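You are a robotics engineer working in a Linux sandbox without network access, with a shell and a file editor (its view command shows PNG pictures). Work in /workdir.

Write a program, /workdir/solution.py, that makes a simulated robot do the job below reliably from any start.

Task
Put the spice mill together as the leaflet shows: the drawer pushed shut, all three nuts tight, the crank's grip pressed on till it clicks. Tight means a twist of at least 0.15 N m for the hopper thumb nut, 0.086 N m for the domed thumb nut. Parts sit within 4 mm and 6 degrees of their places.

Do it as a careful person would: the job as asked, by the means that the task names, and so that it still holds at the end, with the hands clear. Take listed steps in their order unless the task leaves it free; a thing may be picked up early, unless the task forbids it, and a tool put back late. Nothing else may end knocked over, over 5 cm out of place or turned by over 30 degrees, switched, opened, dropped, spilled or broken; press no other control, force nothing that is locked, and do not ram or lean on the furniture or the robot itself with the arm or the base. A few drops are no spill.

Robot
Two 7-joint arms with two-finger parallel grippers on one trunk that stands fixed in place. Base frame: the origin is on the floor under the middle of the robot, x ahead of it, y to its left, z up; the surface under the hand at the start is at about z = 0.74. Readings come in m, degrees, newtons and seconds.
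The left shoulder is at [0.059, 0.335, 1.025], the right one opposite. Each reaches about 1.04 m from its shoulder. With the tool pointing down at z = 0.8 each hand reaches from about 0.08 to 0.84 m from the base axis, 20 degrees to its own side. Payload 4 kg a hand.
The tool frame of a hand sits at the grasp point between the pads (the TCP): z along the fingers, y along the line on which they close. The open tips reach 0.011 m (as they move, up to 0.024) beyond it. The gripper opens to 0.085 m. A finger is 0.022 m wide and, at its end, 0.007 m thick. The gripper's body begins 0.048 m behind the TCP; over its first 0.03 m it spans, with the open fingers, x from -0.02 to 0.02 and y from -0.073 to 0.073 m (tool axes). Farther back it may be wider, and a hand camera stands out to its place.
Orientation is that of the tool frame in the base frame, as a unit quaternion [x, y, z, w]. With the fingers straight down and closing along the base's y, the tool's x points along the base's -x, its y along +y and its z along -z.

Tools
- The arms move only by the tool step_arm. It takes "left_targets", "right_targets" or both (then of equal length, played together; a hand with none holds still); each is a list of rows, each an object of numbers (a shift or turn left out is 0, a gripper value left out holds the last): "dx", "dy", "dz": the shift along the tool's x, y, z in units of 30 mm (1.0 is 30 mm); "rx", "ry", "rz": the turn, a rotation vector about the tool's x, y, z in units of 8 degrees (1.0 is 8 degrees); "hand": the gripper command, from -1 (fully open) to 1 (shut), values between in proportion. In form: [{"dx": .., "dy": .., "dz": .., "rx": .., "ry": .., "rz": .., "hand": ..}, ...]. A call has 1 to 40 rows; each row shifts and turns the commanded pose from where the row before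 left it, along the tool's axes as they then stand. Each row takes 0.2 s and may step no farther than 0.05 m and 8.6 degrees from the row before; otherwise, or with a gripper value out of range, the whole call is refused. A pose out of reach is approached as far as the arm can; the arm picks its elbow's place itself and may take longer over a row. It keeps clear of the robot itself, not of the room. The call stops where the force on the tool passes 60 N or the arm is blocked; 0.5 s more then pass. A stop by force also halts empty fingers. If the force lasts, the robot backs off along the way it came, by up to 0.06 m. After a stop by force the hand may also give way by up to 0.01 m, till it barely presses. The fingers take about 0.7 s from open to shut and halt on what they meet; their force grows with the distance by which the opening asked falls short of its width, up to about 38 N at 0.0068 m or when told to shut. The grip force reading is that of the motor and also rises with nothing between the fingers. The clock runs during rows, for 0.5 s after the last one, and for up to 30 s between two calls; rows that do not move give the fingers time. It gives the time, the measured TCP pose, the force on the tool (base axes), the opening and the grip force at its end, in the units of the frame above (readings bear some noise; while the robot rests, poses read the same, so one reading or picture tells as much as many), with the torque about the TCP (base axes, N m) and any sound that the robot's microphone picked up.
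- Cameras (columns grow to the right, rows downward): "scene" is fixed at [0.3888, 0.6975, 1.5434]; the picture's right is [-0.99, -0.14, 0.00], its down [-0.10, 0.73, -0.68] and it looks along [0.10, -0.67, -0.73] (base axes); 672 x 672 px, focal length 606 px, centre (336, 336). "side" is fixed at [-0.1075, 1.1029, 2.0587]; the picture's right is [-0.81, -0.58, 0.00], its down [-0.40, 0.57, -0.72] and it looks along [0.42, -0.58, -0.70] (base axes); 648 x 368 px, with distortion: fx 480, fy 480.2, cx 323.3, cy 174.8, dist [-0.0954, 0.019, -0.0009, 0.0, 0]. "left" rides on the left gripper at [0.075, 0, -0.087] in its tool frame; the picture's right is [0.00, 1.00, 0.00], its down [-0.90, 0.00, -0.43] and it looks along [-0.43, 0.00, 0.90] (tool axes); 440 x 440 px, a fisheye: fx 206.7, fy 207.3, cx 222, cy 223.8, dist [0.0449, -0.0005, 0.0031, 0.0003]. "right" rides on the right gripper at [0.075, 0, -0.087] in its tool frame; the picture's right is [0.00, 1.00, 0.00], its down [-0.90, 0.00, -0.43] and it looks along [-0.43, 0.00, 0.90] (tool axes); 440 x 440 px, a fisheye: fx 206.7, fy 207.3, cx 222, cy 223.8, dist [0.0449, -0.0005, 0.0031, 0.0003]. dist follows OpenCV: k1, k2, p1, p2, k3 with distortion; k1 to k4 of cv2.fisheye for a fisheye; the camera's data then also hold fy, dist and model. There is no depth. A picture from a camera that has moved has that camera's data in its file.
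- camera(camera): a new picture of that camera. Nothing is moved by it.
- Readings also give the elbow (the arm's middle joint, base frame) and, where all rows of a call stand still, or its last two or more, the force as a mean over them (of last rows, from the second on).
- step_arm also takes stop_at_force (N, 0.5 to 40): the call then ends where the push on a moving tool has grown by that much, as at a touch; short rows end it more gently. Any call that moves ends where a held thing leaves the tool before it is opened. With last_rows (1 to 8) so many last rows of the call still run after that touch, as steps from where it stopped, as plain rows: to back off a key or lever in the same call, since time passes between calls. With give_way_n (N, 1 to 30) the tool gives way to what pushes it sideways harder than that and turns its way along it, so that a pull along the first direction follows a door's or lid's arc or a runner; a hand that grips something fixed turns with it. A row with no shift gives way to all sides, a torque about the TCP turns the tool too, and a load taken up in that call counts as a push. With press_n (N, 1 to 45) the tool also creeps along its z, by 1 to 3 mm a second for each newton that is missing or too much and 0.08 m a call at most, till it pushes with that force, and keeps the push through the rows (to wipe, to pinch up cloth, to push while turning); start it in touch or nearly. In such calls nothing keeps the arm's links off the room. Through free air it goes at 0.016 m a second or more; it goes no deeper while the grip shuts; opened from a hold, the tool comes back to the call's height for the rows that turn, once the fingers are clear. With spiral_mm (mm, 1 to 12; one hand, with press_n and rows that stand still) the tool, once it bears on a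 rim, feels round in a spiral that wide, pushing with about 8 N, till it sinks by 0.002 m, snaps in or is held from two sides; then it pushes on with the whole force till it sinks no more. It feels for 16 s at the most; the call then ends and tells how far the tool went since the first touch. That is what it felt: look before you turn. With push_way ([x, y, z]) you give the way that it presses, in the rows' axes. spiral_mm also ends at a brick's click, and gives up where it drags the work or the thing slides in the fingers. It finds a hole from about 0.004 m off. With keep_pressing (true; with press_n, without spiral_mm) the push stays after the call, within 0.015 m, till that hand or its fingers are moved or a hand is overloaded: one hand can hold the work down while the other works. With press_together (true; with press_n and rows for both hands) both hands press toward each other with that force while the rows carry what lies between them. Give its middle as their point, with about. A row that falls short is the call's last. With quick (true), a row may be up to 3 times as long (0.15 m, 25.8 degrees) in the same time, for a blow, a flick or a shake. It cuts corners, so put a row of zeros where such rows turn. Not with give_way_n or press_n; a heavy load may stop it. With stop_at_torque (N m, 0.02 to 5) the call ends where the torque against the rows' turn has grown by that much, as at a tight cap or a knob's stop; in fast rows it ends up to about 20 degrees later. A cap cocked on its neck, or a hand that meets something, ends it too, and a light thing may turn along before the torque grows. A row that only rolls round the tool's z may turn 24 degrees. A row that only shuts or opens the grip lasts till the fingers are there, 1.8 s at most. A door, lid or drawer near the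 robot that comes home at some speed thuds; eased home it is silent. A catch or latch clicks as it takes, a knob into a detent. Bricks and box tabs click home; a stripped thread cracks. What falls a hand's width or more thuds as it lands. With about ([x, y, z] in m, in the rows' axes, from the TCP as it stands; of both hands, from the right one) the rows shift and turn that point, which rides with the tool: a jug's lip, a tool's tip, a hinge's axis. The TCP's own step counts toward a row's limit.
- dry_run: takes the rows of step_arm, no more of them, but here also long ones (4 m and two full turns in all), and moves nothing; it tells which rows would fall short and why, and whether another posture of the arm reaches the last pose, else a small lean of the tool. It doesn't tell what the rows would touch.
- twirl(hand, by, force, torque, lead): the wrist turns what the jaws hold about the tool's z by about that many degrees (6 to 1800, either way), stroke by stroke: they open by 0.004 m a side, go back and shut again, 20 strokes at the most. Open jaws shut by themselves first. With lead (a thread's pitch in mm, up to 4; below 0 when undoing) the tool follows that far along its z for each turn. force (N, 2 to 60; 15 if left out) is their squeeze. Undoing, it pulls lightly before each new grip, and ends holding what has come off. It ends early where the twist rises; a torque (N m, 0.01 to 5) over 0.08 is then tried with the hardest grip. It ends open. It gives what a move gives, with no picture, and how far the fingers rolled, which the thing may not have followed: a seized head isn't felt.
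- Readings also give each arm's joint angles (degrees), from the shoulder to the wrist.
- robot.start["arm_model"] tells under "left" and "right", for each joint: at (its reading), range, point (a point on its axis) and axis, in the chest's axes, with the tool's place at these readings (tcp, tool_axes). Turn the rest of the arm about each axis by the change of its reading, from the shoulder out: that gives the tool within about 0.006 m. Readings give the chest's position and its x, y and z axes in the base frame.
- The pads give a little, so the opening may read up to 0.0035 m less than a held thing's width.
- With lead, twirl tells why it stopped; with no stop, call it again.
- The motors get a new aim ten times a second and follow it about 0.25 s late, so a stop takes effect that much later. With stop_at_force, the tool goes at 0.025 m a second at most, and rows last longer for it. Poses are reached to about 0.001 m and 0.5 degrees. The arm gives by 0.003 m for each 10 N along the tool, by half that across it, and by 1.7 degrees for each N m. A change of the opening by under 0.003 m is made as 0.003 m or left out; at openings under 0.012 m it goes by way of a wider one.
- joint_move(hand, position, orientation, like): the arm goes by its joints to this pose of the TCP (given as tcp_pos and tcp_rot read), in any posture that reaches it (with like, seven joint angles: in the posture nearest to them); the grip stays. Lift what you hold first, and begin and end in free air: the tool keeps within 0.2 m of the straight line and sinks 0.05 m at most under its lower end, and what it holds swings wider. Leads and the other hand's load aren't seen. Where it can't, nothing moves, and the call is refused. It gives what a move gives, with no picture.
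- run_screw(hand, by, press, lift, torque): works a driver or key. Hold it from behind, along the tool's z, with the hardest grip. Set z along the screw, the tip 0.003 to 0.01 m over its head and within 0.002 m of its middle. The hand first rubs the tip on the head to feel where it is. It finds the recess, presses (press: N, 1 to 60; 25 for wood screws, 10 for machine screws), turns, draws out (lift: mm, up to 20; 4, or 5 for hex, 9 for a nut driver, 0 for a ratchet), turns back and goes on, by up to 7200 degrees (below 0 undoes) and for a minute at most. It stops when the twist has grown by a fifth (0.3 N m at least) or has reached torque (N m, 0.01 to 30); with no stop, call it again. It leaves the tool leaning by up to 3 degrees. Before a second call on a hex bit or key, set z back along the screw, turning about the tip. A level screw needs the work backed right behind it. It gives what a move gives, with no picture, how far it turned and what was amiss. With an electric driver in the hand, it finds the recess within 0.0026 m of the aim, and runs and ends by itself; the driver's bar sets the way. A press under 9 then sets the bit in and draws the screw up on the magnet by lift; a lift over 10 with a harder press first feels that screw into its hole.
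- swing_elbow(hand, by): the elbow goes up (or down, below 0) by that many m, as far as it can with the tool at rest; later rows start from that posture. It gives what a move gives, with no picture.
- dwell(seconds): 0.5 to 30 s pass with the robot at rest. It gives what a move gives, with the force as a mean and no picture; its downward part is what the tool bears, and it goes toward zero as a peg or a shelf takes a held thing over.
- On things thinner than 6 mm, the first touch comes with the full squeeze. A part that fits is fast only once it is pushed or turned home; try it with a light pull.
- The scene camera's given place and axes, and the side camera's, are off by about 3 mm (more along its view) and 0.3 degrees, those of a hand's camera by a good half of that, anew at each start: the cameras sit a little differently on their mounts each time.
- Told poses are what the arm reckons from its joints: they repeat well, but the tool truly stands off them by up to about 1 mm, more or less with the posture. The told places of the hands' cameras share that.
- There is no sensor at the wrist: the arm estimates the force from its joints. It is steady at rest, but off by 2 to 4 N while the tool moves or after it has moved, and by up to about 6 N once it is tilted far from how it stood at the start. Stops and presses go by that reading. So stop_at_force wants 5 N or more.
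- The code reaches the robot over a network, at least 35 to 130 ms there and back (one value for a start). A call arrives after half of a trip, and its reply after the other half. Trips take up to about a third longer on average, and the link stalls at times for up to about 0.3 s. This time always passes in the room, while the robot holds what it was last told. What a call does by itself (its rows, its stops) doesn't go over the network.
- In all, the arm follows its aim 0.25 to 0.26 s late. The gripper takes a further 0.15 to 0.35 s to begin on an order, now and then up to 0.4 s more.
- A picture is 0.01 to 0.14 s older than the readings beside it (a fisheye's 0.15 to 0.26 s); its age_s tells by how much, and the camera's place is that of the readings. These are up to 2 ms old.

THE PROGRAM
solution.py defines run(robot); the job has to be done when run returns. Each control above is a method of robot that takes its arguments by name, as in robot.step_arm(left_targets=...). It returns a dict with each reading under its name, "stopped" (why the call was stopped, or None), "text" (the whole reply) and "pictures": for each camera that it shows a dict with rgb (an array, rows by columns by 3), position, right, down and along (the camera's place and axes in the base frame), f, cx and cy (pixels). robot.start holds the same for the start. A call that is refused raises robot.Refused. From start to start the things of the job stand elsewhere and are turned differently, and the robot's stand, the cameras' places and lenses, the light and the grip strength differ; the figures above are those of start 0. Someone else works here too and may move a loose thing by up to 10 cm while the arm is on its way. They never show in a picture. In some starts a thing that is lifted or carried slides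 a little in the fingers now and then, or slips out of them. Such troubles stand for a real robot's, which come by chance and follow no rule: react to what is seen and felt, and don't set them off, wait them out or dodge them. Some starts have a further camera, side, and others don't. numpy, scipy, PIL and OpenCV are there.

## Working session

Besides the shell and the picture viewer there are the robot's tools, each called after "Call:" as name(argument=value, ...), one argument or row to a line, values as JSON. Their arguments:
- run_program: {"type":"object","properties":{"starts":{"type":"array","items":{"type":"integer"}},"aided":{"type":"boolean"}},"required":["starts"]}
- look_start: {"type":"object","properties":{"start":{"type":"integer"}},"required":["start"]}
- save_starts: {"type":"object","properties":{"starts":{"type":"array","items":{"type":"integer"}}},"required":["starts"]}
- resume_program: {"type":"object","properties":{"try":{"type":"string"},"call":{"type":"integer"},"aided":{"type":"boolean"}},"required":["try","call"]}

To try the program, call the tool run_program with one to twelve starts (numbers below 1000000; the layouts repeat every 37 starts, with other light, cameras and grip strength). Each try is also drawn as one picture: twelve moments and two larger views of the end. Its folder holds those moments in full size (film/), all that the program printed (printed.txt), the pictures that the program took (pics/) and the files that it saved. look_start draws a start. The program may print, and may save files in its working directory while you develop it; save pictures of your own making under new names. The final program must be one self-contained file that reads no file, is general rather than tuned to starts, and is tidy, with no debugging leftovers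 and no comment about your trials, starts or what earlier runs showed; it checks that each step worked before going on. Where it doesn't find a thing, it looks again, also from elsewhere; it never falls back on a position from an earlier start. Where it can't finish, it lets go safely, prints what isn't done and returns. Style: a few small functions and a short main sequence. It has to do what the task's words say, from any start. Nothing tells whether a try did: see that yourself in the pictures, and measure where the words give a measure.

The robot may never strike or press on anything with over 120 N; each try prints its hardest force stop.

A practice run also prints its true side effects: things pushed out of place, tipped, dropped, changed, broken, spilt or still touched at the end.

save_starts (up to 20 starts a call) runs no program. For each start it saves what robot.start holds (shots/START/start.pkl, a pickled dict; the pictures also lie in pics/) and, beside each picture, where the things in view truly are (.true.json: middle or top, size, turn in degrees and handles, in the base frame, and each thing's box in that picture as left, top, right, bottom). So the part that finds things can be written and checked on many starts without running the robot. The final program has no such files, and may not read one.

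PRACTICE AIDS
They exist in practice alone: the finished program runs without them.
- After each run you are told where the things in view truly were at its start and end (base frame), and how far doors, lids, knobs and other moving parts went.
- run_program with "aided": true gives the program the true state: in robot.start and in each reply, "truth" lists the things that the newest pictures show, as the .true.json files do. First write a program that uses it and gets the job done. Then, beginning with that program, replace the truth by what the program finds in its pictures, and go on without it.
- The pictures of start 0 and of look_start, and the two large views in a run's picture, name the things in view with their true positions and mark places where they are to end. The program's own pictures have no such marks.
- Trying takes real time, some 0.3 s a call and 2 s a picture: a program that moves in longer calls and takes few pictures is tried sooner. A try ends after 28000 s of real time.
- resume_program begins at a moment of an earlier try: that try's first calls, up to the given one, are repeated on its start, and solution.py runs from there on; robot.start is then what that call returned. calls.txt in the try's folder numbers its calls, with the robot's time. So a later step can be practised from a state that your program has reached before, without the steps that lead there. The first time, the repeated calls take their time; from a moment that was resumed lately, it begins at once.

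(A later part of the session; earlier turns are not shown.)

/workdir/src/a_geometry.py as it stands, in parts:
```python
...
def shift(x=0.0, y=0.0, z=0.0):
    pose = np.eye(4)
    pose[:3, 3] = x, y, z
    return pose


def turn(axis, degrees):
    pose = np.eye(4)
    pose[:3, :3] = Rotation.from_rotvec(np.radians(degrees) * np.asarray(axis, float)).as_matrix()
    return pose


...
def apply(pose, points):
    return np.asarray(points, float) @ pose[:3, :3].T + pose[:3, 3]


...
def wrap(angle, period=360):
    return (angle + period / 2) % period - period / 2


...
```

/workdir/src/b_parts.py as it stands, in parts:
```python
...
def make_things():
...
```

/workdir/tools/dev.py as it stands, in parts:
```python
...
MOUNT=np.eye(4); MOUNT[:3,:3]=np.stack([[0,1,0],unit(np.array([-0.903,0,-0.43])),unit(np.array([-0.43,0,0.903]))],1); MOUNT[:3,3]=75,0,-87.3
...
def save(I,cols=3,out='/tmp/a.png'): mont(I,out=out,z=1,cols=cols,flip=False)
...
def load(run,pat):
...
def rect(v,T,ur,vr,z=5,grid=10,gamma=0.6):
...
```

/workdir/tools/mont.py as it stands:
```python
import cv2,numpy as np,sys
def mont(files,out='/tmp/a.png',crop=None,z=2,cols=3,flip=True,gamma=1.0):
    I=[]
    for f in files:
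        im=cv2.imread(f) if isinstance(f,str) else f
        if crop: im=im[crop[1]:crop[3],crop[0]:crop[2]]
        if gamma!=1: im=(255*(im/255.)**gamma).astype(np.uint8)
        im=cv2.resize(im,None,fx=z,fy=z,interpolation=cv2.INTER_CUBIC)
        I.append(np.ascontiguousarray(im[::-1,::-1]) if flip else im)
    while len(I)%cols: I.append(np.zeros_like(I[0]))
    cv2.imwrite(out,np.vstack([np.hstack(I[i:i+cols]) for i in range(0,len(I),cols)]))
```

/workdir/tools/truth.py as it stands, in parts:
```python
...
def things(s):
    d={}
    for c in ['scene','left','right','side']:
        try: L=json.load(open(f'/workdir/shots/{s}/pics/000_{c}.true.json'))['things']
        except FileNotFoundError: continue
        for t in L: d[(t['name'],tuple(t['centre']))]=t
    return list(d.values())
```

```bash
cd /workdir && cat src/c_vision.py src/d_arm.py tools/dev.py tools/truth.py
```

```text
# ---------------------------------------------------------------- pictures

OPPONENT = np.array([[1, 1, 1], [2.4, -2.4, 0], [1.2, 1.2, -2.4]], np.float32).T / 3


class View:
    """A picture of a hand's fisheye camera, with the pose of that camera and of the hand."""

    def __init__(self, picture, pose, tool, opening):
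        self.pose, self.tool, self.opening, self.eye, self.from_base = pose, tool, opening, pose[:3, 3], inv(pose)
        self.focal, self.centre = np.array([picture["f"], picture["fy"]]), np.array([picture["cx"], picture["cy"]])
        self.bend = np.append(picture["dist"][::-1], 1.0)
        self.rgb = cv2.GaussianBlur(picture["rgb"].astype(np.float32), (0, 0), 0.5)
        self.image = self.rgb @ OPPONENT
        self.free = np.zeros(self.rgb.shape[:2], np.uint8)
        self.free[4:-4, 4:-4] = 1
        self.free &= cv2.circle(np.zeros_like(self.free), tuple(self.centre.astype(int)), 240, 1, -1)
        for corners in box_corners(hand_boxes(opening)[:6]).astype(float):
            frame = (corners[:, None] + np.linspace(0, 1, 5)[:, None, None, None] * (corners - corners[:, None]))
            cv2.fillConvexPoly(self.free, cv2.convexHull(self.project(apply(tool, frame.reshape(-1, 3))).astype(np.int32)), 0)

    def project(self, points):
        local = apply(self.from_base, points)
        radius = np.hypot(local[..., :1], local[..., 1:2]) + 1e-9
        angle = np.minimum(np.arctan2(radius, local[..., 2:]), 1.6)
        return self.centre + self.focal * local[..., :2] / radius * angle * np.polyval(self.bend, angle ** 2)

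    def shows(self, pixels):
        index = np.clip(np.rint(pixels).astype(int), 0, np.array(self.free.shape[::-1]) - 1)
        return self.free[index[..., 1], index[..., 0]] > 0

    def sample(self, image, pixels):
        pixels = pixels.astype(np.float32)
        return cv2.remap(image, pixels[..., 0], pixels[..., 1], cv2.INTER_CUBIC, borderMode=cv2.BORDER_REPLICATE)

    def edges(self, shape, pose, others=()):
        """The edge points of a shape, in its own frame, that this picture should show."""
        edges = shape.outline(apply(inv(pose), self.eye))
        points = apply(pose, edges[:, 0])
        seen = self.shows(self.project(points))
        for other, place in others:
            if seen.any():
                seen[seen] = ~other.hides(apply(inv(place), points[seen]), apply(inv(place), self.eye))
        return edges[seen]

    def probe(self, edges, pose, reach):
        """For each edge point: its pixel, its normal, and the offset and contrast of the nearest edge across it."""
        pixels = self.project(apply(pose, edges[:, 0]))
        along = unit(self.project(apply(pose, edges[:, 0] + 0.1 * edges[:, 1])) - pixels)
        normal = along @ [[0, 1], [-1, 0]]
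        offsets = np.arange(-reach - 1, reach + 1.1, 0.5)
        line = pixels[:, None] + offsets[:, None] * normal[:, None]
        before, middle, after = (self.sample(self.image, line + k * along[:, None]) for k in (-1, 0, 1))
        level = middle[:, 1:-1, 0] + 25
        across = np.linalg.norm((before + middle + after)[:, 2:] - (before + middle + after)[:, :-2], axis=2) / 3
        slope = across / level
        left, peak, right = across[:, :-2], across[:, 1:-1], across[:, 2:]
        contrast = (slope - np.linalg.norm(after - before, axis=2)[:, 1:-1] / 2 / level)[:, 1:-1]
        merit = np.sqrt(np.clip(contrast, 0, 0.15)) * np.exp(-(offsets[2:-2] / reach) ** 2)
        merit *= (peak >= left) & (peak > right)
        best = np.arange(len(edges)), merit.argmax(1)
        fine = 0.25 * (left - right)[best] / np.minimum((left + right - 2 * peak)[best], -1e-6)
        return pixels, normal, offsets[2:-2][best[1]] + np.clip(fine, -0.5, 0.5), contrast[best] * (merit[best] > 0)


def nudged(pose, step):
    """The pose shifted, and turned about its own origin, by a step given in the base frame."""
    moved = turn(step[3:], 1) @ pose
    moved[:3, 3] = pose[:3, 3] + step[:3]
    return moved


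def fit(shape, pose, views, slack, others=(), reaches=(5, 4, 3, 2, 2, 1.5), axes=np.eye(3)):
    """Draws a shape onto the edges in the views; slack is how far it may shift along and turn about the axes."""
    frame = np.kron(np.eye(2), axes)
    prior, total = frame @ np.diag(1 / np.square(slack)) @ frame.T, np.zeros(6)
    for count, reach in enumerate(reaches):
        if count % 3 == 0:
            outlines = [(view, view.edges(shape, pose, others)) for view in views]
        rows, gaps, weights = [np.zeros((0, 6))], [[]], [[]]
        for view, edges in outlines:
            if len(edges):
                pixels, normal, offset, contrast = view.probe(edges, pose, reach)
                points = apply(pose, edges[:, 0])
                pull = np.sum((view.project(points + 0.1 * np.eye(3)[:, None]) - pixels) * normal, 2).T / 0.1
                rows.append(np.hstack([pull, np.radians(np.cross(points - pose[:3, 3], pull))]))
                gaps.append(offset)
                weights.append(np.clip(contrast / 0.06 - 0.15, 0, 1))
        rows, gaps, weights, step = np.vstack(rows), np.concatenate(gaps), np.concatenate(weights), np.zeros(6)
        for width in (reach, reach / 2, reach / 3, reach / 3):
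            trust = weights / (1 + ((gaps - rows @ step) / width) ** 2) ** 2 / width ** 2 / 4
            step = np.linalg.solve(rows.T * trust @ rows + prior, rows.T * trust @ gaps - prior @ total)
        pose, total = nudged(pose, step), total + step
    return pose


def support(shape, pose, views, others=()):
    """The share of the shape's edges that the views show, and the number of edge points tested."""
    found = [[]]
    for view in views:
        edges = view.edges(shape, pose, others)
        if len(edges):
            _, _, offset, contrast = view.probe(edges, pose, 1.5)
            found.append(np.clip(contrast / 0.05 - 0.15, 0, 1) * np.exp(-(offset / 1.1) ** 2))
    found = np.concatenate(found)
    return found.sum() / (len(found) + 5), len(found)


# ---------------------------------------------------------------- the arms

class Trouble(Exception):
    """A step went wrong, so that it has to be tried afresh."""


class Chain:
    """The joints of one arm, to tell beforehand what it reaches."""

    def __init__(self, start, name):
        model, chest = start["arm_model"][name], np.array(start["chest axes"]).T
        origin = 1000 * np.array(start["chest position"])
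        self.rest, self.limits = np.array(model["at"]), np.array(model["range"])
        self.points = 1000 * np.array(model["point"]) @ chest.T + origin
        self.axes = unit(np.array(model["axis"])) @ chest.T
        self.tool = shift(*(1000 * chest @ model["tcp"] + origin))
        self.tool[:3, :3] = Rotation.from_matrix(chest @ np.array(model["tool_axes"]).T).as_matrix()

    def forward(self, joints):
        pose, points, axes = np.eye(4), [], []
        turns = Rotation.from_rotvec(self.axes * np.radians(joints - self.rest)[:, None]).as_matrix()
        for point, axis, rotation in zip(self.points, self.axes, turns):
            points.append(apply(pose, point))
            axes.append(pose[:3, :3] @ axis)
            pose[:3, 3] += pose[:3, :3] @ (point - rotation @ point)
            pose[:3, :3] = pose[:3, :3] @ rotation
        return pose @ self.tool, np.array(points), np.array(axes)

    def solve(self, goal):
        """Joint angles with the elbow up that reach goal, or None."""
        if not 260 < np.linalg.norm(apply(goal, -310 * Z) - self.points[1]) < 725:
            return None
        joints = self.rest.copy()
        for _ in range(50):
            pose, points, axes = self.forward(joints)
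            error = np.r_[goal[:3, 3] - pose[:3, 3], 5 * rotvec(goal @ inv(pose)), 0.2 * (self.rest[2] - joints[2])]
            slopes = np.vstack([np.radians(np.cross(axes, pose[:3, 3] - points)).T, 5 * axes.T, 0.2 * np.eye(7)[2]])
            step = np.linalg.solve(slopes.T @ slopes + 0.003 * np.eye(7), slopes.T @ error)
            joints += step * min(1, 25 / (np.abs(step).max() + 1e-9))
            joints[6] = wrap(joints[6])
            joints[:6] = np.clip(joints[:6], self.limits[:6, 0] + 4, self.limits[:6, 1] - 4)
            if np.abs(step).max() < 0.05:
                break
        return joints if np.linalg.norm(error[:6]) < 2 and abs(joints[6]) < 165 else None


def lean_and_yaw(tool):
    """Splits a hand's orientation into its lean from straight down (a rotation vector) and its yaw."""
    swing = unit(np.cross(-Z, tool[:3, 2])) * (180 - tilt_of(tool))
    return np.r_[swing, heading(-(turn(swing, -1) @ tool)[:3, 0])]


class Arm:
    def __init__(self, robot, name, bench):
        self.robot, self.name, self.bench = robot, name, bench
        self.chain, self.side = Chain(robot.start, name), 1 if name == "left" else -1
        self.mount, self.held, self.in_hand = CAMERA_MOUNT, None, None
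        self.read(robot.start)
        self.aim = self.pose

    def read(self, reply):
        self.reply, self.stopped = reply, reply["stopped"]
        self.pose = shift(*1000 * np.array(reply[self.name + "_tcp_pos"]))
        self.pose[:3, :3] = Rotation.from_quat(reply[self.name + "_tcp_rot"]).as_matrix()
        self.opening, self.joints = 1000 * reply[self.name + "_grip_width"], reply[self.name + "_joint angles"]

    def rows(self, poses):
        steps = [inv(a) @ b for a, b in zip([self.aim, *poses], poses)]
        rows = [dict(zip(("dx", "dy", "dz", "rx", "ry", "rz"), np.r_[s[:3, 3] / 30, rotvec(s) / 8].tolist())) for s in steps]
        return {self.name + "_targets": rows}

    def follow(self, poses, **options):
        """Moves through the poses; tells whether the hand got to the last one without a stop."""
        for first in range(0, len(poses), 40):
            self.read(self.robot.step_arm(**self.rows(poses[first:first + 40]), **options))
            self.aim = poses[first:first + 40][-1]
            miss = inv(self.aim) @ self.pose
            if self.stopped or "press_n" in options or np.linalg.norm(np.r_[miss[:3, 3], rotvec(miss)]) > 3:
                self.aim = self.pose
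                self.check_load()
                return False
        return True

    def line(self, goal, pace=25, **options):
        """Moves straight to goal, by pace mm a row."""
        step = np.r_[goal[:3, 3] - self.aim[:3, 3], rotvec(goal @ inv(self.aim))]
        count = int(max(np.linalg.norm(step[:3]) / pace, np.linalg.norm(step[3:]) / min(8, pace))) + 1
        return self.follow([nudged(self.aim, step * (k + 1) / count) for k in range(count)], **options)

    def rise(self, height, pace=25, **options):
        return self.line(shift(z=height) @ self.aim, pace, **options)

    def settle(self, goal, like=None):
        """Goes to goal by the joints, which is more exact than a straight move."""
        self.read(self.robot.joint_move(hand=self.name, position=(goal[:3, 3] / 1000).tolist(),
                                        orientation=Rotation.from_matrix(goal[:3, :3]).as_quat().tolist(),
                                        like=list(map(float, self.joints if like is None else like))))
        self.aim = self.pose if self.stopped else goal
        self.check_load()
        if self.stopped:
            raise Trouble(f"the {self.name} hand was stopped: {self.stopped}")

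    def set_fingers(self, opening):
        self.read(self.robot.step_arm(**{self.name + "_targets": [{"hand": float(np.clip(1 - 2 * opening / FULL_OPENING, -1, 1))}]}))

    def check_load(self):
        if self.held and (self.opening < 1.5 or re.search("left the|slipped out", self.stopped or "")):
            lost, self.held = self.held, None
            lost.pose = None
            raise Trouble(f"the {lost.name} slipped out of the fingers")

    def look(self):
        self.read(self.robot.camera(camera=self.name))
        picture, tool = self.reply["pictures"][self.name], np.eye(4)
        tool[:3, :3] = Rotation.from_matrix(np.stack([picture[k] for k in ("right", "down", "along")], 1)).as_matrix()
        tool = tool @ inv(CAMERA_MOUNT)
        tool[:3, 3] = self.pose[:3, 3]
        return View(picture, tool @ self.mount, tool, self.opening)

    def calibrate(self, views):
        """Learns how the camera sits on its mount from where the open pads show in the views."""
        offsets = []
        for view in views:
            free, view.free = view.free, np.ones_like(view.free)
            offsets.append((inv(view.tool) @ fit(OPEN_PADS, view.tool, [view], [3, 3, 3, 0.01, 0.01, 0.01]))[:3, 3])
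            view.free = free
        self.mount = shift(*-np.median(offsets, 0)) @ self.mount
        for view in views:
            view.place(view.tool @ self.mount)

    def route(self, goal, winding, margin):
        """Poses from here to goal, raised wherever the hand or its load would come too near something."""
        start, end = lean_and_yaw(self.aim), lean_and_yaw(goal)
        end[3] = start[3] + winding + wrap(end[3] - start[3] - winding)
        way = goal[:3, 3] - self.aim[:3, 3]
        count = int(max(np.linalg.norm(way) / 25, (np.linalg.norm((end - start)[:3]) + abs(end[3] - start[3])) / 8)) + 1
        poses, heights = [], []
        for share in np.linspace(0, 1, count + 1):
            angles = start + share * (end - start)
            poses.append(shift(*self.aim[:3, 3] + share * way) @ turn(angles[:3], 1) @ turn(Z, angles[3]) @ DOWN)
            clear = (h for h in range(0, 300, 10) if self.clearance(shift(z=h) @ poses[-1]) >= margin)
            heights.append(poses[-1][2, 3] + (next(clear, 300) if 0 < share < 1 else 0))
        heights = np.minimum(np.maximum.accumulate(heights), np.maximum.accumulate(heights[::-1])[::-1])
        path = [self.aim]
        for pose, level in zip(poses[1:], np.maximum(heights[:-1], heights[1:])):
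            if level - min(pose[2, 3], path[-1][2, 3]) > abs(way[2]) / count + 1:
                path += self.column(path[-1], level)[:-1]
            path += [shift(z=max(level, path[-1][2, 3]) - pose[2, 3]) @ pose] if level > pose[2, 3] else [pose]
        return path[1:]

    def clearance(self, tool):
        return self.bench.clearance(tool, self.opening, self.held, self.in_hand if self.held else None)
import sys,pickle,glob,os,time,json
sys.path.insert(0,'/workdir/tools')
from mont import mont
from truth import things
for f in ['a_geometry','b_parts','c_vision']:
    if os.path.exists(f'/workdir/src/{f}.py'): exec(compile(open(f'/workdir/src/{f}.py').read(),f,'exec'))
np.set_printoptions(precision=2,suppress=True,linewidth=200)
MOUNT=np.eye(4); MOUNT[:3,:3]=np.stack([[0,1,0],unit(np.array([-0.903,0,-0.43])),unit(np.array([-0.43,0,0.903]))],1); MOUNT[:3,3]=75,0,-87.3
def mkview(p,tcp,w,off=(0,0,0)):
    C=np.eye(4); C[:3,:3]=Rotation.from_matrix(np.stack([p['right'],p['down'],p['along']],1)).as_matrix()
    T=C@inv(MOUNT); T[:3,3]=np.array(tcp)*1000
    v=View(p,T@shift(*off)@MOUNT,T,w*1000); v.raw=p['rgb']; return v
def overlay(v,items,half=None,size=480,gamma=0.7,centre=None):
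    pts=[v.project(apply(p,v.edges(s,p)[:,0])) for s,p in items]
    a=np.vstack(pts); c=(a.min(0)+a.max(0))/2 if centre is None else np.array(centre)
    half=half or (a.max(0)-a.min(0)).max()/2+6; z=size/2/half
    M=np.array([[-z,0,size/2+z*c[0]],[0,-z,size/2+z*c[1]]])
    im=cv2.warpAffine((255*(v.raw[:,:,::-1]/255.)**gamma).astype(np.uint8),M,(size,size),flags=cv2.INTER_CUBIC)
    for u in a@M[:,:2].T+M[:,2]: cv2.circle(im,(int(round(u[0]*8)),int(round(u[1]*8))),7,(0,0,255),-1,cv2.LINE_AA,3)
    return im
def save(I,cols=3,out='/tmp/a.png'): mont(I,out=out,z=1,cols=cols,flip=False)
_cal={}
def rawload(f,off=(0,0,0)):
    d=pickle.load(open(f,'rb')); h=d['hand']; v=mkview(d['pic'],d[h][0],d['w'+h[0]],off); v.hand=h; v.name=os.path.basename(f)[:-4]
    cv2.fillPoly(v.free,[np.array([[0,440],[0,340],[60,300],[105,290],[130,250],[155,250],[160,280],[140,325],[165,350],[280,350],[305,325],[285,280],[290,250],[315,250],[340,290],[385,300],[440,340],[440,440]])],0)
    return v
def load(run,pat):
    if run not in _cal:
        _cal[run]={}
        for h in ['left','right']:
            D=[]
            for f in sorted(glob.glob(f'/workdir/runs/{run}/*_{h}?.pkl'))[::3]:
                v=rawload(f); v.free[:]=1; p=fit(OPEN_PADS,v.tool,[v],[3,3,3,.01,.01,.01]); D.append((inv(v.tool)@p)[:3,3])
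            _cal[run][h]=-np.median(D,0); 
    return [rawload(f,_cal[run]['left' if '_left' in f else 'right']) for f in sorted(glob.glob(f'/workdir/runs/{run}/{pat}*.pkl'))]
def rect(v,T,ur,vr,z=5,grid=10,gamma=0.6):
    a=np.arange(ur[0],ur[1],1/z); b=np.arange(vr[1],vr[0],-1/z)
    uv=v.project(apply(T,np.stack(np.broadcast_arrays(a[None],b[:,None],0),-1))).astype(np.float32)
    im=cv2.remap(v.raw[:,:,::-1].copy(),uv[...,0],uv[...,1],cv2.INTER_CUBIC)
    im=(255*(im/255.)**gamma).astype(np.uint8); g=im.copy()
    for x in np.arange(np.ceil(ur[0]/grid),ur[1]/grid):
        i=int(round((x*grid-ur[0])*z)); cv2.line(g,(i,0),(i,len(b)),(255,255,0),1); cv2.putText(im,str(int(x*grid)),(i-8,10),0,0.35,(0,0,255),1)
    for x in np.arange(np.ceil(vr[0]/grid),vr[1]/grid):
        i=int(round((vr[1]-x*grid)*z)); cv2.line(g,(0,i),(len(a),i),(255,255,0),1); cv2.putText(im,str(int(x*grid)),(0,i+3),0,0.35,(0,0,255),1)
    return cv2.addWeighted(im,0.85,g,0.15,0)
def facing(v,p):
    d=v.eye-p; return shift(*p)@turn(Z,heading(d)+90)@turn(X,90)
import json,pickle
def things(s):
    d={}
    for c in ['scene','left','right','side']:
        try: L=json.load(open(f'/workdir/shots/{s}/pics/000_{c}.true.json'))['things']
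        except FileNotFoundError: continue
        for t in L: d[(t['name'],tuple(t['centre']))]=t
    return list(d.values())
```

```bash
cd /workdir && cat solution.py && cat tools/mont.py && ls runs/007_start27 runs/006_start30 | head -120 && cat runs/007_start27/printed.txt | head -60
```

```text
import numpy as np, cv2, json, pickle, time
from scipy.spatial.transform import Rotation as Rot
CAM_P=np.array([0.075,0,-0.087])
def unit(v):
    v=np.asarray(v,float); return v/np.linalg.norm(v)
def Rz(a): return Rot.from_euler('z',a,degrees=True).as_matrix()
def Ry(a): return Rot.from_euler('y',a,degrees=True).as_matrix()
def Rx(a): return Rot.from_euler('x',a,degrees=True).as_matrix()
DOWN=np.diag([-1.,1,-1])
class Bot:
    def __init__(s,robot):
        s.r=robot; s.last=robot.start; s.n=0; s.log=[]
    def pose(s,h):
        return np.array(s.last[h+'_tcp_pos']),Rot.from_quat(s.last[h+'_tcp_rot']).as_matrix()
    def rows(s,p0,R0,p1,R1,step=0.045,turn=8.0,hand=None):
        rv=Rot.from_matrix(R0.T@R1).as_rotvec()
        n=int(max(1,np.ceil(np.linalg.norm(p1-p0)/step),np.ceil(np.degrees(np.linalg.norm(rv))/turn)))
        out=[];R=R0
        for i in range(n):
            d=R.T@(p1-p0)/n/0.03; r=np.degrees(rv)/n/8
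            row=dict(dx=d[0],dy=d[1],dz=d[2],rx=r[0],ry=r[1],rz=r[2])
            if hand is not None: row['hand']=hand
            out.append({k:float(v) for k,v in row.items()}); R=R@Rot.from_rotvec(rv/n).as_matrix()
        return out
    def step(s,h,rows,**kw):
        s.last=s.r.step_arm(**{h+'_targets':rows},**kw); return s.last
    def move(s,h,p,R,step=0.045,turn=8.0,hand=None,**kw):
        p0,R0=s.pose(h); rows=s.rows(p0,R0,np.array(p,float),R,step,turn,hand)
        for i in range(0,len(rows),40):
            s.step(h,rows[i:i+40],**kw)
            if s.last['stopped']: break
        p1,R1=s.pose(h)
        print('move',h,np.round(p,4),'err',np.round((p1-p)*1000,1),round(np.degrees(Rot.from_matrix(R1.T@R).magnitude()),2),s.last['stopped'],s.last[h+'_joint angles'],list(s.last.get('pictures',{})))
        return s.last
    def snap(s,c,name):
        r=s.r.camera(camera=c); p=r['pictures'][c]
        pickle.dump((p,r.get('truth')),open(name+'.pkl','wb')); cv2.imwrite(name+'.png',p['rgb'][:,:,::-1]); return p
def look_R(d,yaw=0):
    # tool rotation for which the hand camera looks along d
    d=unit(d); right=unit(np.cross([0,0,1],d)) if abs(d[2])<0.999 else Rz(yaw)@np.array([0,1,0.])
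    down=np.cross(d,right)
    C=np.stack([right,down,d],1)
    Ct=np.stack([[0,1,0],unit([-0.903,0,-0.43]),unit([-0.43,0,0.903])],1)
    return C@Ct.T
class Kin:
    def __init__(s,start,h):
        m=start['arm_model'][h]; C=np.array(start['chest axes']).T; c=np.array(start['chest position'])
        s.q0=np.radians(m['at']); s.lim=np.radians(m['range']); s.pt=np.array(m['point'])@C.T+c
        s.ax=np.array([unit(a) for a in m['axis']])@C.T; s.p=C@m['tcp']+c
        s.R=Rot.from_matrix(C@np.array(m['tool_axes']).T).as_matrix(); s.side=1 if h=='left' else -1
    def fk(s,q):
        R=np.eye(3);t=np.zeros(3);P=[];A=[]
        Rs=Rot.from_rotvec(s.ax*(q-s.q0)[:,None]).as_matrix()
        for i in range(7):
            P.append(R@s.pt[i]+t);A.append(R@s.ax[i])
            t=t+R@(s.pt[i]-Rs[i]@s.pt[i]);R=R@Rs[i]
        return R@s.p+t,R@s.R,np.array(P),np.array(A)
    def ik(s,p,R,q=None):
        q=s.q0.copy() if q is None else q.copy()
        for it in range(60):
            p1,R1,P,A=s.fk(q)
            e=np.r_[p-p1,0.3*Rot.from_matrix(R@R1.T).as_rotvec(),0.02*(s.q0[2]-q[2])]
            J=np.vstack([np.cross(A,p1-P).T,0.3*A.T,0.02*np.eye(7)[2]])
            d=np.linalg.solve(J.T@J+1e-5*np.eye(7),J.T@e); q+=d*min(1,0.4/max(1e-9,abs(d).max()))
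            q[6]=(q[6]+np.pi)%(2*np.pi)-np.pi
            q[:6]=np.clip(q[:6],s.lim[:6,0]+0.05,s.lim[:6,1]-0.05)
            if abs(d).max()<1e-4: break
        return q,np.linalg.norm(e[:6])
def jmove(b,h,p,R):
    k=Kin(b.r.start,h); q,e=k.ik(np.array(p,float),R)
    if e>0.002 or abs(q[6])>np.radians(172): print('no ik',h,np.round(p,3),round(e,4)); return None
    try: b.last=b.r.joint_move(hand=h,position=[float(v) for v in p],orientation=Rot.from_matrix(R).as_quat().tolist(),like=np.degrees(q).tolist())
    except b.r.Refused as ex: print('refused',ex); return None
    p1,R1=b.pose(h)
    print('jmove',h,np.round(p,3),'err',np.round((p1-p)*1000,1),b.last['stopped'],np.round(np.degrees(q)),b.last[h+'_joint angles'],b.last['time'])
    return b.last
def find(T,name,k=0): return [t for t in T if t['name']==name][k]
def shot(b,c,name,h=None):
    r=b.r.camera(camera=c); p=r['pictures'][c]
    pickle.dump(dict(pic=p,hand=c,left=b.pose('left'),right=b.pose('right'),wl=b.last['left_grip_width'],wr=b.last['right_grip_width']),open(name+'.pkl','wb'))
    return p
def view(b,h,c,az,tilt,D,name,zmin=0.80,up=0):
    R=Rz(az)@DOWN@Ry(-tilt)
    d=R@Ry(up)@unit([-0.43,0,0.903])
    p=c-d*D-R@CAM_P
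    while p[2]<zmin or (p+R@CAM_P)[2]<zmin+0.005: p=p-d*0.003
    q,e=Kin(b.r.start,h).ik(p,R)
    if e>0.002 or abs(q[6])>np.radians(165): return False
    p0,R0=b.pose(h)
    if p0[2]<0.885: b.step(h,b.rows(p0,R0,np.array([p0[0],p0[1],0.89]),R0))
    if jmove(b,h,[p[0],p[1],max(p[2],0.89)],R) is None: return False
    if p[2]<0.89: b.step(h,b.rows(*b.pose(h),p,R)+[{}])
    pic=shot(b,h,name); t,R=b.pose(h)
    print(name,np.round(R.T@(pic['position']-t)*1000,1))
    return True
def run(robot):
    import sys; sys.stdout=open('log.txt','w')
    b=Bot(robot); h='right'
    T=robot.start['truth']
    jmove(b,'left',[0.40,0.45,1.1],Rz(-90)@DOWN)
    R=Rz(-90)@DOWN
    jmove(b,h,[0.45,-0.1,0.9],R)
    def P(): return np.round((b.pose(h)[0]-p0)*1000,1).tolist()
    def F(): return b.last[h+'_ft_force'],b.last[h+'_wrist_torque']
    p0=b.pose(h)[0]
    for ax in ['dx','dy','dz']:
        o=[]
        for s in [0.3]*6+[-0.3]*6:
            b.step(h,[{ax:s/30}]); o.append(P())
        print(ax,o)
    for n in (1,4,10):
        o=[]
        for s in [30,-30,30,-30]:
            b.step(h,[dict(dz=s/30/n)]*n); o.append(P())
        print('z',n,o,F())
    o=[]
    for d in [(0,0,0),(0.3,0,0),(0.6,0,0),(0.6,0.5,0),(0,0,0),(0,0,-30),(0,0,0)]:
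        t=b.last['time']
        b.last=robot.joint_move(hand=h,position=(p0+np.array(d)/1000).tolist(),orientation=Rot.from_matrix(R).as_quat().tolist()); o.append((P(),round(b.last['time']-t,1)))
    print('jm',o)
    c=np.array(find(T,'mill case')['centre']); yaw=find(T,'mill case')['yaw']
    for w,hand in [(0,1),(22,0.48),(52,-0.22),(85,-1)]:
        b.move(h,[0.42,-0.08,0.79],R); b.step(h,[dict(hand=hand)])
        b.step(h,[dict(dz=0.1)]*14,stop_at_force=5); print('board',w,b.pose(h)[0],b.last[h+'_grip_width'],b.last['stopped'],F(),b.last['time'])
        b.step(h,[{}]*3); print('   ',b.pose(h)[0],F())
        b.step(h,[dict(dz=-0.5)])
    b.move(h,[0.42,-0.08,0.87],R); b.step(h,[dict(hand=1)])
    b.move(h,c+Rz(yaw)@[0.045,0,0.07],R)
    b.step(h,[dict(dz=0.1)]*14,stop_at_force=5); print('top',b.pose(h)[0],b.last['stopped'],F())
    b.step(h,[{}]*5,press_n=10); print(b.last['text'])
    b.step(h,[dict(dz=-1)]); b.step(h,[dict(hand=-0.5)])
    b.move(h,c+[0,0,0.07],R)
    b.step(h,[dict(dz=0.1)]*14,stop_at_force=5); print('top',b.pose(h)[0],b.last['stopped'],F())
    b.step(h,[dict(dz=-2.5/30)]); b.step(h,[{}]*3); print(b.pose(h)[0],F())
    b.step(h,[dict(hand=1)]); b.step(h,[{}]*3); print('grip',b.pose(h)[0],b.last[h+'_grip_width'],b.last[h+'_gripper_force'],F())
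    b.step(h,[dict(dz=-0.1)]*5); b.step(h,[{}]*3); print('lifted',b.pose(h)[0],b.last[h+'_grip_width'],b.last['stopped'],F())
    b.snap('scene','lift')
    b.step(h,[dict(rz=0.75)]*15); print(b.last['text'])
    b.step(h,[dict(dz=0.1)]*8,stop_at_force=5); print('down',b.pose(h)[0],b.last['stopped'],F())
    b.step(h,[dict(hand=-1)]); b.step(h,[dict(dz=-1)]*2)
    sys.stdout.flush()
import cv2,numpy as np,sys
def mont(files,out='/tmp/a.png',crop=None,z=2,cols=3,flip=True,gamma=1.0):
    I=[]
    for f in files:
        im=cv2.imread(f) if isinstance(f,str) else f
        if crop: im=im[crop[1]:crop[3],crop[0]:crop[2]]
        if gamma!=1: im=(255*(im/255.)**gamma).astype(np.uint8)
        im=cv2.resize(im,None,fx=z,fy=z,interpolation=cv2.INTER_CUBIC)
        I.append(np.ascontiguousarray(im[::-1,::-1]) if flip else im)
    while len(I)%cols: I.append(np.zeros_like(I[0]))
    cv2.imwrite(out,np.vstack([np.hstack(I[i:i+cols]) for i in range(0,len(I),cols)]))
runs/006_start30:
calls.txt
crank_grip0_right3.pkl
crank_grip0_right5.pkl
domed_thumb_nut0_right0.pkl
domed_thumb_nut0_right1.pkl
domed_thumb_nut0_right2.pkl
domed_thumb_nut0_right4.pkl
domed_thumb_nut0_right5.pkl
film
film.png
grinding_ring0_left0.pkl
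grinding_ring0_left2.pkl
grinding_ring0_left3.pkl
grinding_ring0_left4.pkl
grinding_ring0_left5.pkl
hopper0_right0.pkl
hopper0_right1.pkl
hopper0_right2.pkl
hopper0_right3.pkl
hopper0_right4.pkl
hopper0_right5.pkl
hopper_thumb_nut0_left0.pkl
hopper_thumb_nut0_left1.pkl
hopper_thumb_nut0_left2.pkl
hopper_thumb_nut0_left3.pkl
hopper_thumb_nut0_left4.pkl
mill_case0_left0.pkl
mill_case0_left1.pkl
mill_case0_left2.pkl
mill_case0_left3.pkl
mill_case0_left4.pkl
mill_case0_right0.pkl
mill_case0_right1.pkl
mill_case0_right2.pkl
mill_case0_right4.pkl
mill_case0_right5.pkl
mill_crank0_right0.pkl
mill_crank0_right1.pkl
mill_crank0_right2.pkl
mill_crank0_right3.pkl
mill_crank0_right5.pkl
mill_drawer0_left0.pkl
mill_drawer0_left2.pkl
mill_drawer0_left3.pkl
mill_drawer0_left5.pkl
mill_spindle0_left0.pkl
mill_spindle0_left1.pkl
mill_spindle0_left2.pkl
mill_spindle0_left3.pkl
mill_spindle0_left4.pkl
pics
printed.txt
solution.py

runs/007_start27:
calls.txt
film
film.png
lift.pkl
lift.png
log.txt
pics
printed.txt
solution.py
```

View /workdir/start0/pics/000_scene.png

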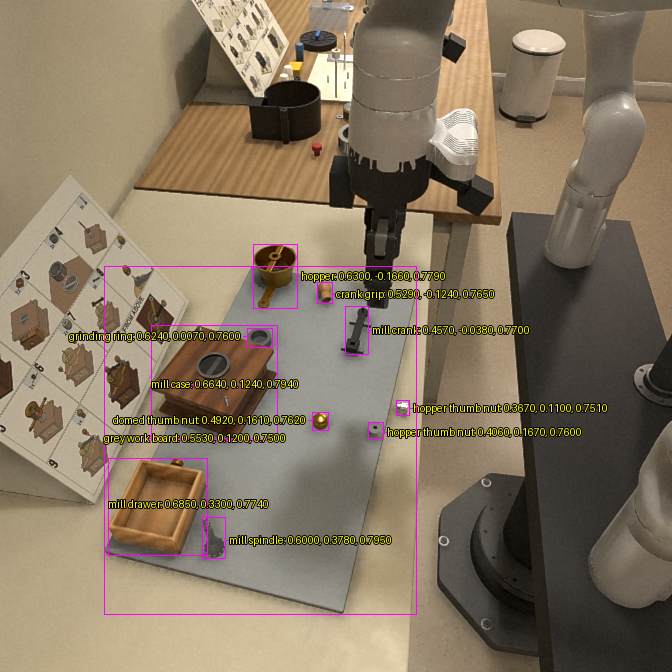

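```bash
cd /workdir && head -12 runs/007_start27/calls.txt | cut -c1-200; tail -5 runs/007_start27/calls.txt | cut -c1-200; cat runs/007_start27/printed.txt | head; python3 -c "
import sys; sys.path.insert(0,'tools')
from truth import things
for s in (27,35,30):
    print(s)
    for t in things(s):
        if abs(t['centre'][1])<0.5: print('  ',t['name'],t['centre'],t.get('yaw'),t.get('tilt'),t.get('size'))
import pickle
d=pickle.load(open('shots/27/start.pkl','rb')); print(d.keys()); print(d['arm_model']['left']['range'])
"; python3 -c "
import sys; sys.path.insert(0,'/workdir/tools')
from dev import *
print(MOUNT-CAMERA_MOUNT)
t=time.time(); T=make_things(); print(time.time()-t)
for k,v in T.items(): print(k,len(v.shape.skin),len(v.shape.edges),v.middle)
"
```

```text
1 11.7 s joint_move
2 18.8 s joint_move
3 19.5 s step_arm
4 20.3 s step_arm
5 21.0 s step_arm
6 21.8 s step_arm
7 22.5 s step_arm
8 23.3 s step_arm
9 24.0 s step_arm
10 24.8 s step_arm
11 25.5 s step_arm
12 26.3 s step_arm
93 122.6 s camera
94 126.2 s step_arm
95 128.0 s step_arm
96 129.8 s step_arm
97 130.8 s step_arm
27
   mill case [0.523, -0.019, 0.794] -91.0 0 [0.14, 0.14, 0.084]
   mill drawer [0.498, 0.271, 0.774] -177.0 0 [0.092, 0.122, 0.044]
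   grinding ring [0.625, 0.145, 0.76] -179.0 0 [0.042, 0.042, 0.016]
   mill spindle [0.509, 0.113, 0.795] -50.0 0 [0.028, 0.028, 0.086]
   hopper [0.576, -0.21, 0.779] -91.0 0 [0.178, 0.082, 0.054]
   mill crank [0.407, -0.185, 0.77] -91.0 0 [0.106, 0.022, 0.02]
   hopper thumb nut [0.681, -0.225, 0.748] -2.0 0 [0.022, 0.022, 0.017]
   hopper thumb nut [0.651, -0.107, 0.76] 159.0 0 [0.022, 0.022, 0.017]
   domed thumb nut [0.344, -0.267, 0.762] -105.0 0 [0.024, 0.024, 0.021]
   crank grip [0.47, -0.133, 0.765] -21.0 78 [0.027, 0.027, 0.036]
   grey work board [0.488, -0.019, 0.75] -91.0 0 [0.6, 0.33, 0.02]
   leaflet [0.811, 0.095, 0.873] -90.0 0 [0.42, 0.193, 0.265]
35
   mill case [0.474, -0.006, 0.794] -87.0 0 [0.14, 0.14, 0.084]
   mill drawer [0.344, 0.167, 0.774] 33.0 0 [0.092, 0.122, 0.044]
   grinding ring [0.54, 0.309, 0.756] 105.0 25 [0.042, 0.042, 0.016]
   mill spindle [0.476, 0.134, 0.795] 99.0 0 [0.028, 0.028, 0.086]
   hopper [0.54, -0.193, 0.779] -87.0 0 [0.178, 0.082, 0.054]
   mill crank [0.369, -0.18, 0.77] -87.0 0 [0.106, 0.022, 0.02]
   hopper thumb nut [0.324, -0.225, 0.76] 41.0 0 [0.022, 0.022, 0.017]
   hopper thumb nut [0.38, -0.353, 0.748] -160.0 0 [0.022, 0.022, 0.017]
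   domed thumb nut [0.441, -0.297, 0.762] 103.0 0 [0.024, 0.024, 0.021]
   crank grip [0.626, -0.031, 0.752] 12.0 77 [0.027, 0.027, 0.036]
   leaflet [0.766, -0.142, 0.873] -87.0 0 [0.42, 0.193, 0.265]
   grey work board [0.439, -0.008, 0.75] -87.0 0 [0.6, 0.33, 0.02]
30
   mill case [0.563, 0.018, 0.794] -106.0 0 [0.14, 0.14, 0.084]
   mill drawer [0.346, 0.154, 0.774] -49.0 0 [0.092, 0.122, 0.044]
   grinding ring [0.524, 0.248, 0.76] -69.0 0 [0.042, 0.042, 0.016]
   mill spindle [0.599, 0.212, 0.795] 151.0 0 [0.028, 0.028, 0.086]
   hopper [0.541, -0.212, 0.779] -89.0 0 [0.178, 0.082, 0.054]
   mill crank [0.351, -0.151, 0.77] -92.0 0 [0.106, 0.022, 0.02]
   hopper thumb nut [0.461, -0.148, 0.76] -94.0 0 [0.022, 0.022, 0.017]
   hopper thumb nut [0.38, -0.374, 0.748] -146.0 0 [0.022, 0.022, 0.017]
   domed thumb nut [0.438, 0.033, 0.762] 158.0 0 [0.024, 0.024, 0.021]
   crank grip [0.249, -0.351, 0.752] -24.0 76 [0.027, 0.027, 0.036]
   grey work board [0.437, 0.013, 0.75] -92.0 0 [0.6, 0.33, 0.02]
   leaflet [0.792, -0.122, 0.873] -91.0 0 [0.42, 0.193, 0.265]
dict_keys(['stopped', 'text', 'time', 'left_tcp_pos', 'left_tcp_rot', 'left_ft_force', 'left_wrist_torque', 'left_grip_width', 'left_gripper_force', 'left_joint angles', 'left_elbow', 'right_tcp_pos', 'right_tcp_rot', 'right_ft_force', 'right_wrist_torque', 'right_grip_width', 'right_gripper_force', 'right_joint angles', 'right_elbow', 'chest position', 'chest axes', 'pictures', 'arm_model'])
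[[-175.0, 175.0], [-126.0, 126.0], [-175.0, 175.0], [2.0, 145.0], [-175.0, 175.0], [-117.0, 117.0], [-175.0, 175.0]]
[[-0.  0. -0.  0.]
 [ 0. -0.  0.  0.]
 [-0. -0. -0.  0.]
 [ 0.  0.  0.  0.]]
1.7693309783935547
board 7792 752 [0.75 0.75 6.75]
leaflet 2276 500 [  2.75   0.75 163.75]
case 7244 1632 [ 0.38  0.38 42.38]
drawer 3157 687 [ 0.38 -8.62 22.07]
hopper 4463 1212 [ 0.26  0.26 27.26]
crank 1724 506 [42.19  0.19  9.84]
spindle 1170 250 [ 0.19  0.19 42.69]
ring 810 226 [0.19 0.19 7.94]
grip 1041 275 [ 0.19  0.19 18.19]
domed nut 762 166 [ 0.19  0.19 10.69]
first nut 606 145 [0.19 0.19 8.69]
second nut 606 145 [0.19 0.19 8.69]
```

```bash
cd /workdir && python3 -c "
import sys; sys.path.insert(0,'tools')
from dev import *
for s in range(37):
    T=[t for t in things(s) if abs(t['centre'][1])<0.5]
    g=lambda n:[t for t in T if t['name']==n]
    b=g('grey work board')[0]; B=shift(*np.array(b['centre'])*1000)@turn(Z,b['yaw']+90)
    o=[]
    for n in ['mill crank','mill case','hopper','leaflet']:
        if g(n):
            t=g(n)[0]; o.append('%s %s %4d'%(n[-5:],np.round(apply(inv(B),np.array(t['centre'])*1000)[:2]).astype(int),wrap(t['yaw']-b['yaw'])))
    print(s,np.round(B[:2,3]).astype(int),b['yaw'],' | '.join(o))
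"
```

```text
0 [553 120] -96.0 crank [ -79 -167]    0 |  case [110  16]  172 | opper [ 106 -276]    0
1 [525 149] -90.0 crank [ -78 -167]    0 |  case [35  1]    0 | opper [  65 -203]   -9
2 [543 143] -90.0 crank [ -79 -167]    0 |  case [35  0]    0 | opper [  68 -232]   82
3 [594 -14] -91.0 crank [ -79 -166]    0 |  case [-80   5]   69 | opper [153 -75]  -11
4 [524   1] -91.0 crank [ -80 -166]    0 |  case [35  1]    0 | opper [  34 -320]   59
5 [569   7] -90.0 crank [ -80 -166]    0 |  case [112  53]  -99 | opper [ -84 -352] -171
6 [485  24] -88.0 crank [ -80 -167]    0 |  case [90 -5]   34 | opper [ 121 -281]  -20 | aflet [350 -47]    2
7 [545 -14] -95.0 crank [ -80 -168]    0 |  case [35  0]    0 | opper [ 106 -279]  159
8 [522  75] -89.0 crank [ -79 -167]    0 |  case [35  0]    0 | opper [ -39 -333]  -84
9 [510 -24] -90.0 crank [ -80 -167]    0 |  case [35  0]    0 | opper [  77 -291]   36 | aflet [323 -18]    3
10 [620  83] -85.0 crank [ -80 -167]    0 |  case [ 68 290]  107 | opper [76 -7] -141
11 [621  57] -89.0 crank [ -79 -168]    0 |  case [66 71]  170 | opper [  92 -190]    0
12 [536 139] -87.0 crank [ -82 -166]   -1 |  case [-3 27]   15 | opper [ 143 -226] -170
13 [545  92] -89.0 crank [ -80 -167]    0 |  case [24 10]  151 | opper [ 125 -249] -158
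14 [561 138] -86.0 crank [ -80 -167]    0 |  case [-103  -10] -105 | opper [  18 -295]  -88
15 [569 108] -94.0 crank [ -80 -167]    0 |  case [35  0]    0 | opper [ 118 -289]   62
16 [610  52] -97.0 crank [ -80 -167]    0 |  case [114  98]   13 | opper [ 112 -280]  167
17 [628  82] -90.0 crank [ -80 -167]    0 |  case [82 48]  179 | opper [ 122 -242] -165
18 [447 -43] -96.0 crank [ -80 -167]    0 |  case [-94  -6]  -97 | opper [  90 -191]    0 | aflet [315  54]    9
19 [678  83] -92.0 crank [ -81 -167]    0 |  case [34  0]    0 | opper [  89 -191]    0
20 [543 109] -94.0 crank [ -82 -166]    0 |  case [-72   6]  -74 | opper [159   6]    9
21 [556 190] -93.0 crank [ -79 -167]    0 |  case [35  0]    0 | opper [  91 -189]    0
22 [489 -10] -88.0 crank [ -80 -167]    0 |  case [ 37 -19] -105 | opper [  98 -221] -169
23 [620 120] -90.0 crank [ -82 -166]   -1 |  case [86 60]    1 | opper [  87 -131]  -83
24 [453  29] -86.0 crank [ -80 -167]    0 |  case [ 4 27]  -94 | opper [ 108 -190]   -4 | aflet [ 317 -137]  -10
25 [540  20] -91.0 crank [ -80 -167]    0 |  case [16 16]  167 | opper [  78 -292] -178
26 [582 113] -90.0 crank [ -81 -167]    0 |  case [103   5] -117 | opper [  89 -191]    0
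27 [488 -19] -91.0 crank [ -78 -167]    0 |  case [35  1]    0 | opper [  91 -189]    0 | aflet [321 120]    1
28 [448  56] -91.0 crank [ -80 -166]    0 |  case [-95  31]   90 | opper [-177 -147] -173
29 [480  23] -89.0 crank [ -82 -167]    0 |  case [-73  -3]   94 | opper [ 141 -232]    5
30 [437  13] -92.0 crank [ -80 -167]    0 |  case [126   9]  -14 | opper [ 112 -221]    3 | aflet [ 359 -123]    1
31 [587 232] -91.0 crank [ -80 -166]    0 |  case [-87 -16]  172 | opper [  93 -220]    0
32 [552  17] -95.0 crank [ -80 -168]    0 |  case [35  0]    0 | opper [  90 -191]    0
33 [562 153] -88.0 crank [ -79 -167]    0 |  case [-17 -13]   -3 | opper [ -94 -329]   10
34 [566 124] -90.0 crank [ -80 -166]    0 |  case [15 -4]   85 | opper [ 138 -194] -153
35 [439  -8] -87.0 crank [ -79 -168]    0 |  case [35  0]    0 | opper [  91 -190]    0 | aflet [ 320 -151]    0
36 [586  84] -88.0 crank [ -81 -166]   -1 |  case [35  0]    0 | opper [ 126 -240]  -18
```

```bash
cd /workdir && df -h . | tail -1; ls runs/006_start30/pics | head -8; ls runs/006_start30/pics | wc -l; du -sh runs/006_start30/pics runs/006_start30/film; cat runs/006_start30/pics/$(ls runs/006_start30/pics | grep json | head -1); head -12 runs/006_start30/calls.txt; cat > /tmp/r.py <<'E'
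import sys; sys.path.insert(0,'/workdir/tools')
from dev import *
T=[t for t in things(30) if abs(t['centre'][1])<0.5]
g=lambda n:[t for t in T if t['name']==n][0]
b=g('grey work board'); B=shift(b['centre'][0]*1000,b['centre'][1]*1000,740)@turn(Z,b['yaw']+90)
V=load('006_start30','mill_crank')
I=[rect(v,B@shift(z=20),(-125,-35),(-230,-100),z=4) for v in V[:3]]
V=load('006_start30','mill_case')
c=g('mill case'); C=shift(c['centre'][0]*1000,c['centre'][1]*1000,752)@turn(Z,c['yaw'])
I+=[rect(v,C@shift(z=66),(-45,45),(-65,65),z=4) for v in V[:3]]
save(I)
E
python3 /tmp/r.py
```

```text
/dev/vda        252G  1.7G   80G   3% /
000_left.json
000_left.png
000_right.json
000_right.png
000_scene.json
000_scene.png
000_side.json
000_side.png
102
14M	runs/006_start30/pics
2.3M	runs/006_start30/film
{"position": [0.4222, 0.2224, 1.1497], "right": [-0.0057, 1.0, 0.0011], "down": [0.903, 0.0047, 0.4296], "along": [0.4296, 0.0036, -0.903], "f": 206.7, "cx": 222.0, "cy": 223.8, "fy": 207.3, "dist": [0.0449, -0.0005, 0.0031, 0.0003], "model": "fisheye", "age_s": 0.224}1 12.3 s joint_move
2 14.1 s joint_move
3 15.2 s step_arm
4 15.3 s camera
5 16.2 s step_arm
6 21.9 s joint_move
7 23.1 s step_arm
8 23.1 s camera
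9 24.1 s step_arm
10 27.8 s joint_move
11 29.0 s step_arm
12 29.0 s camera
```

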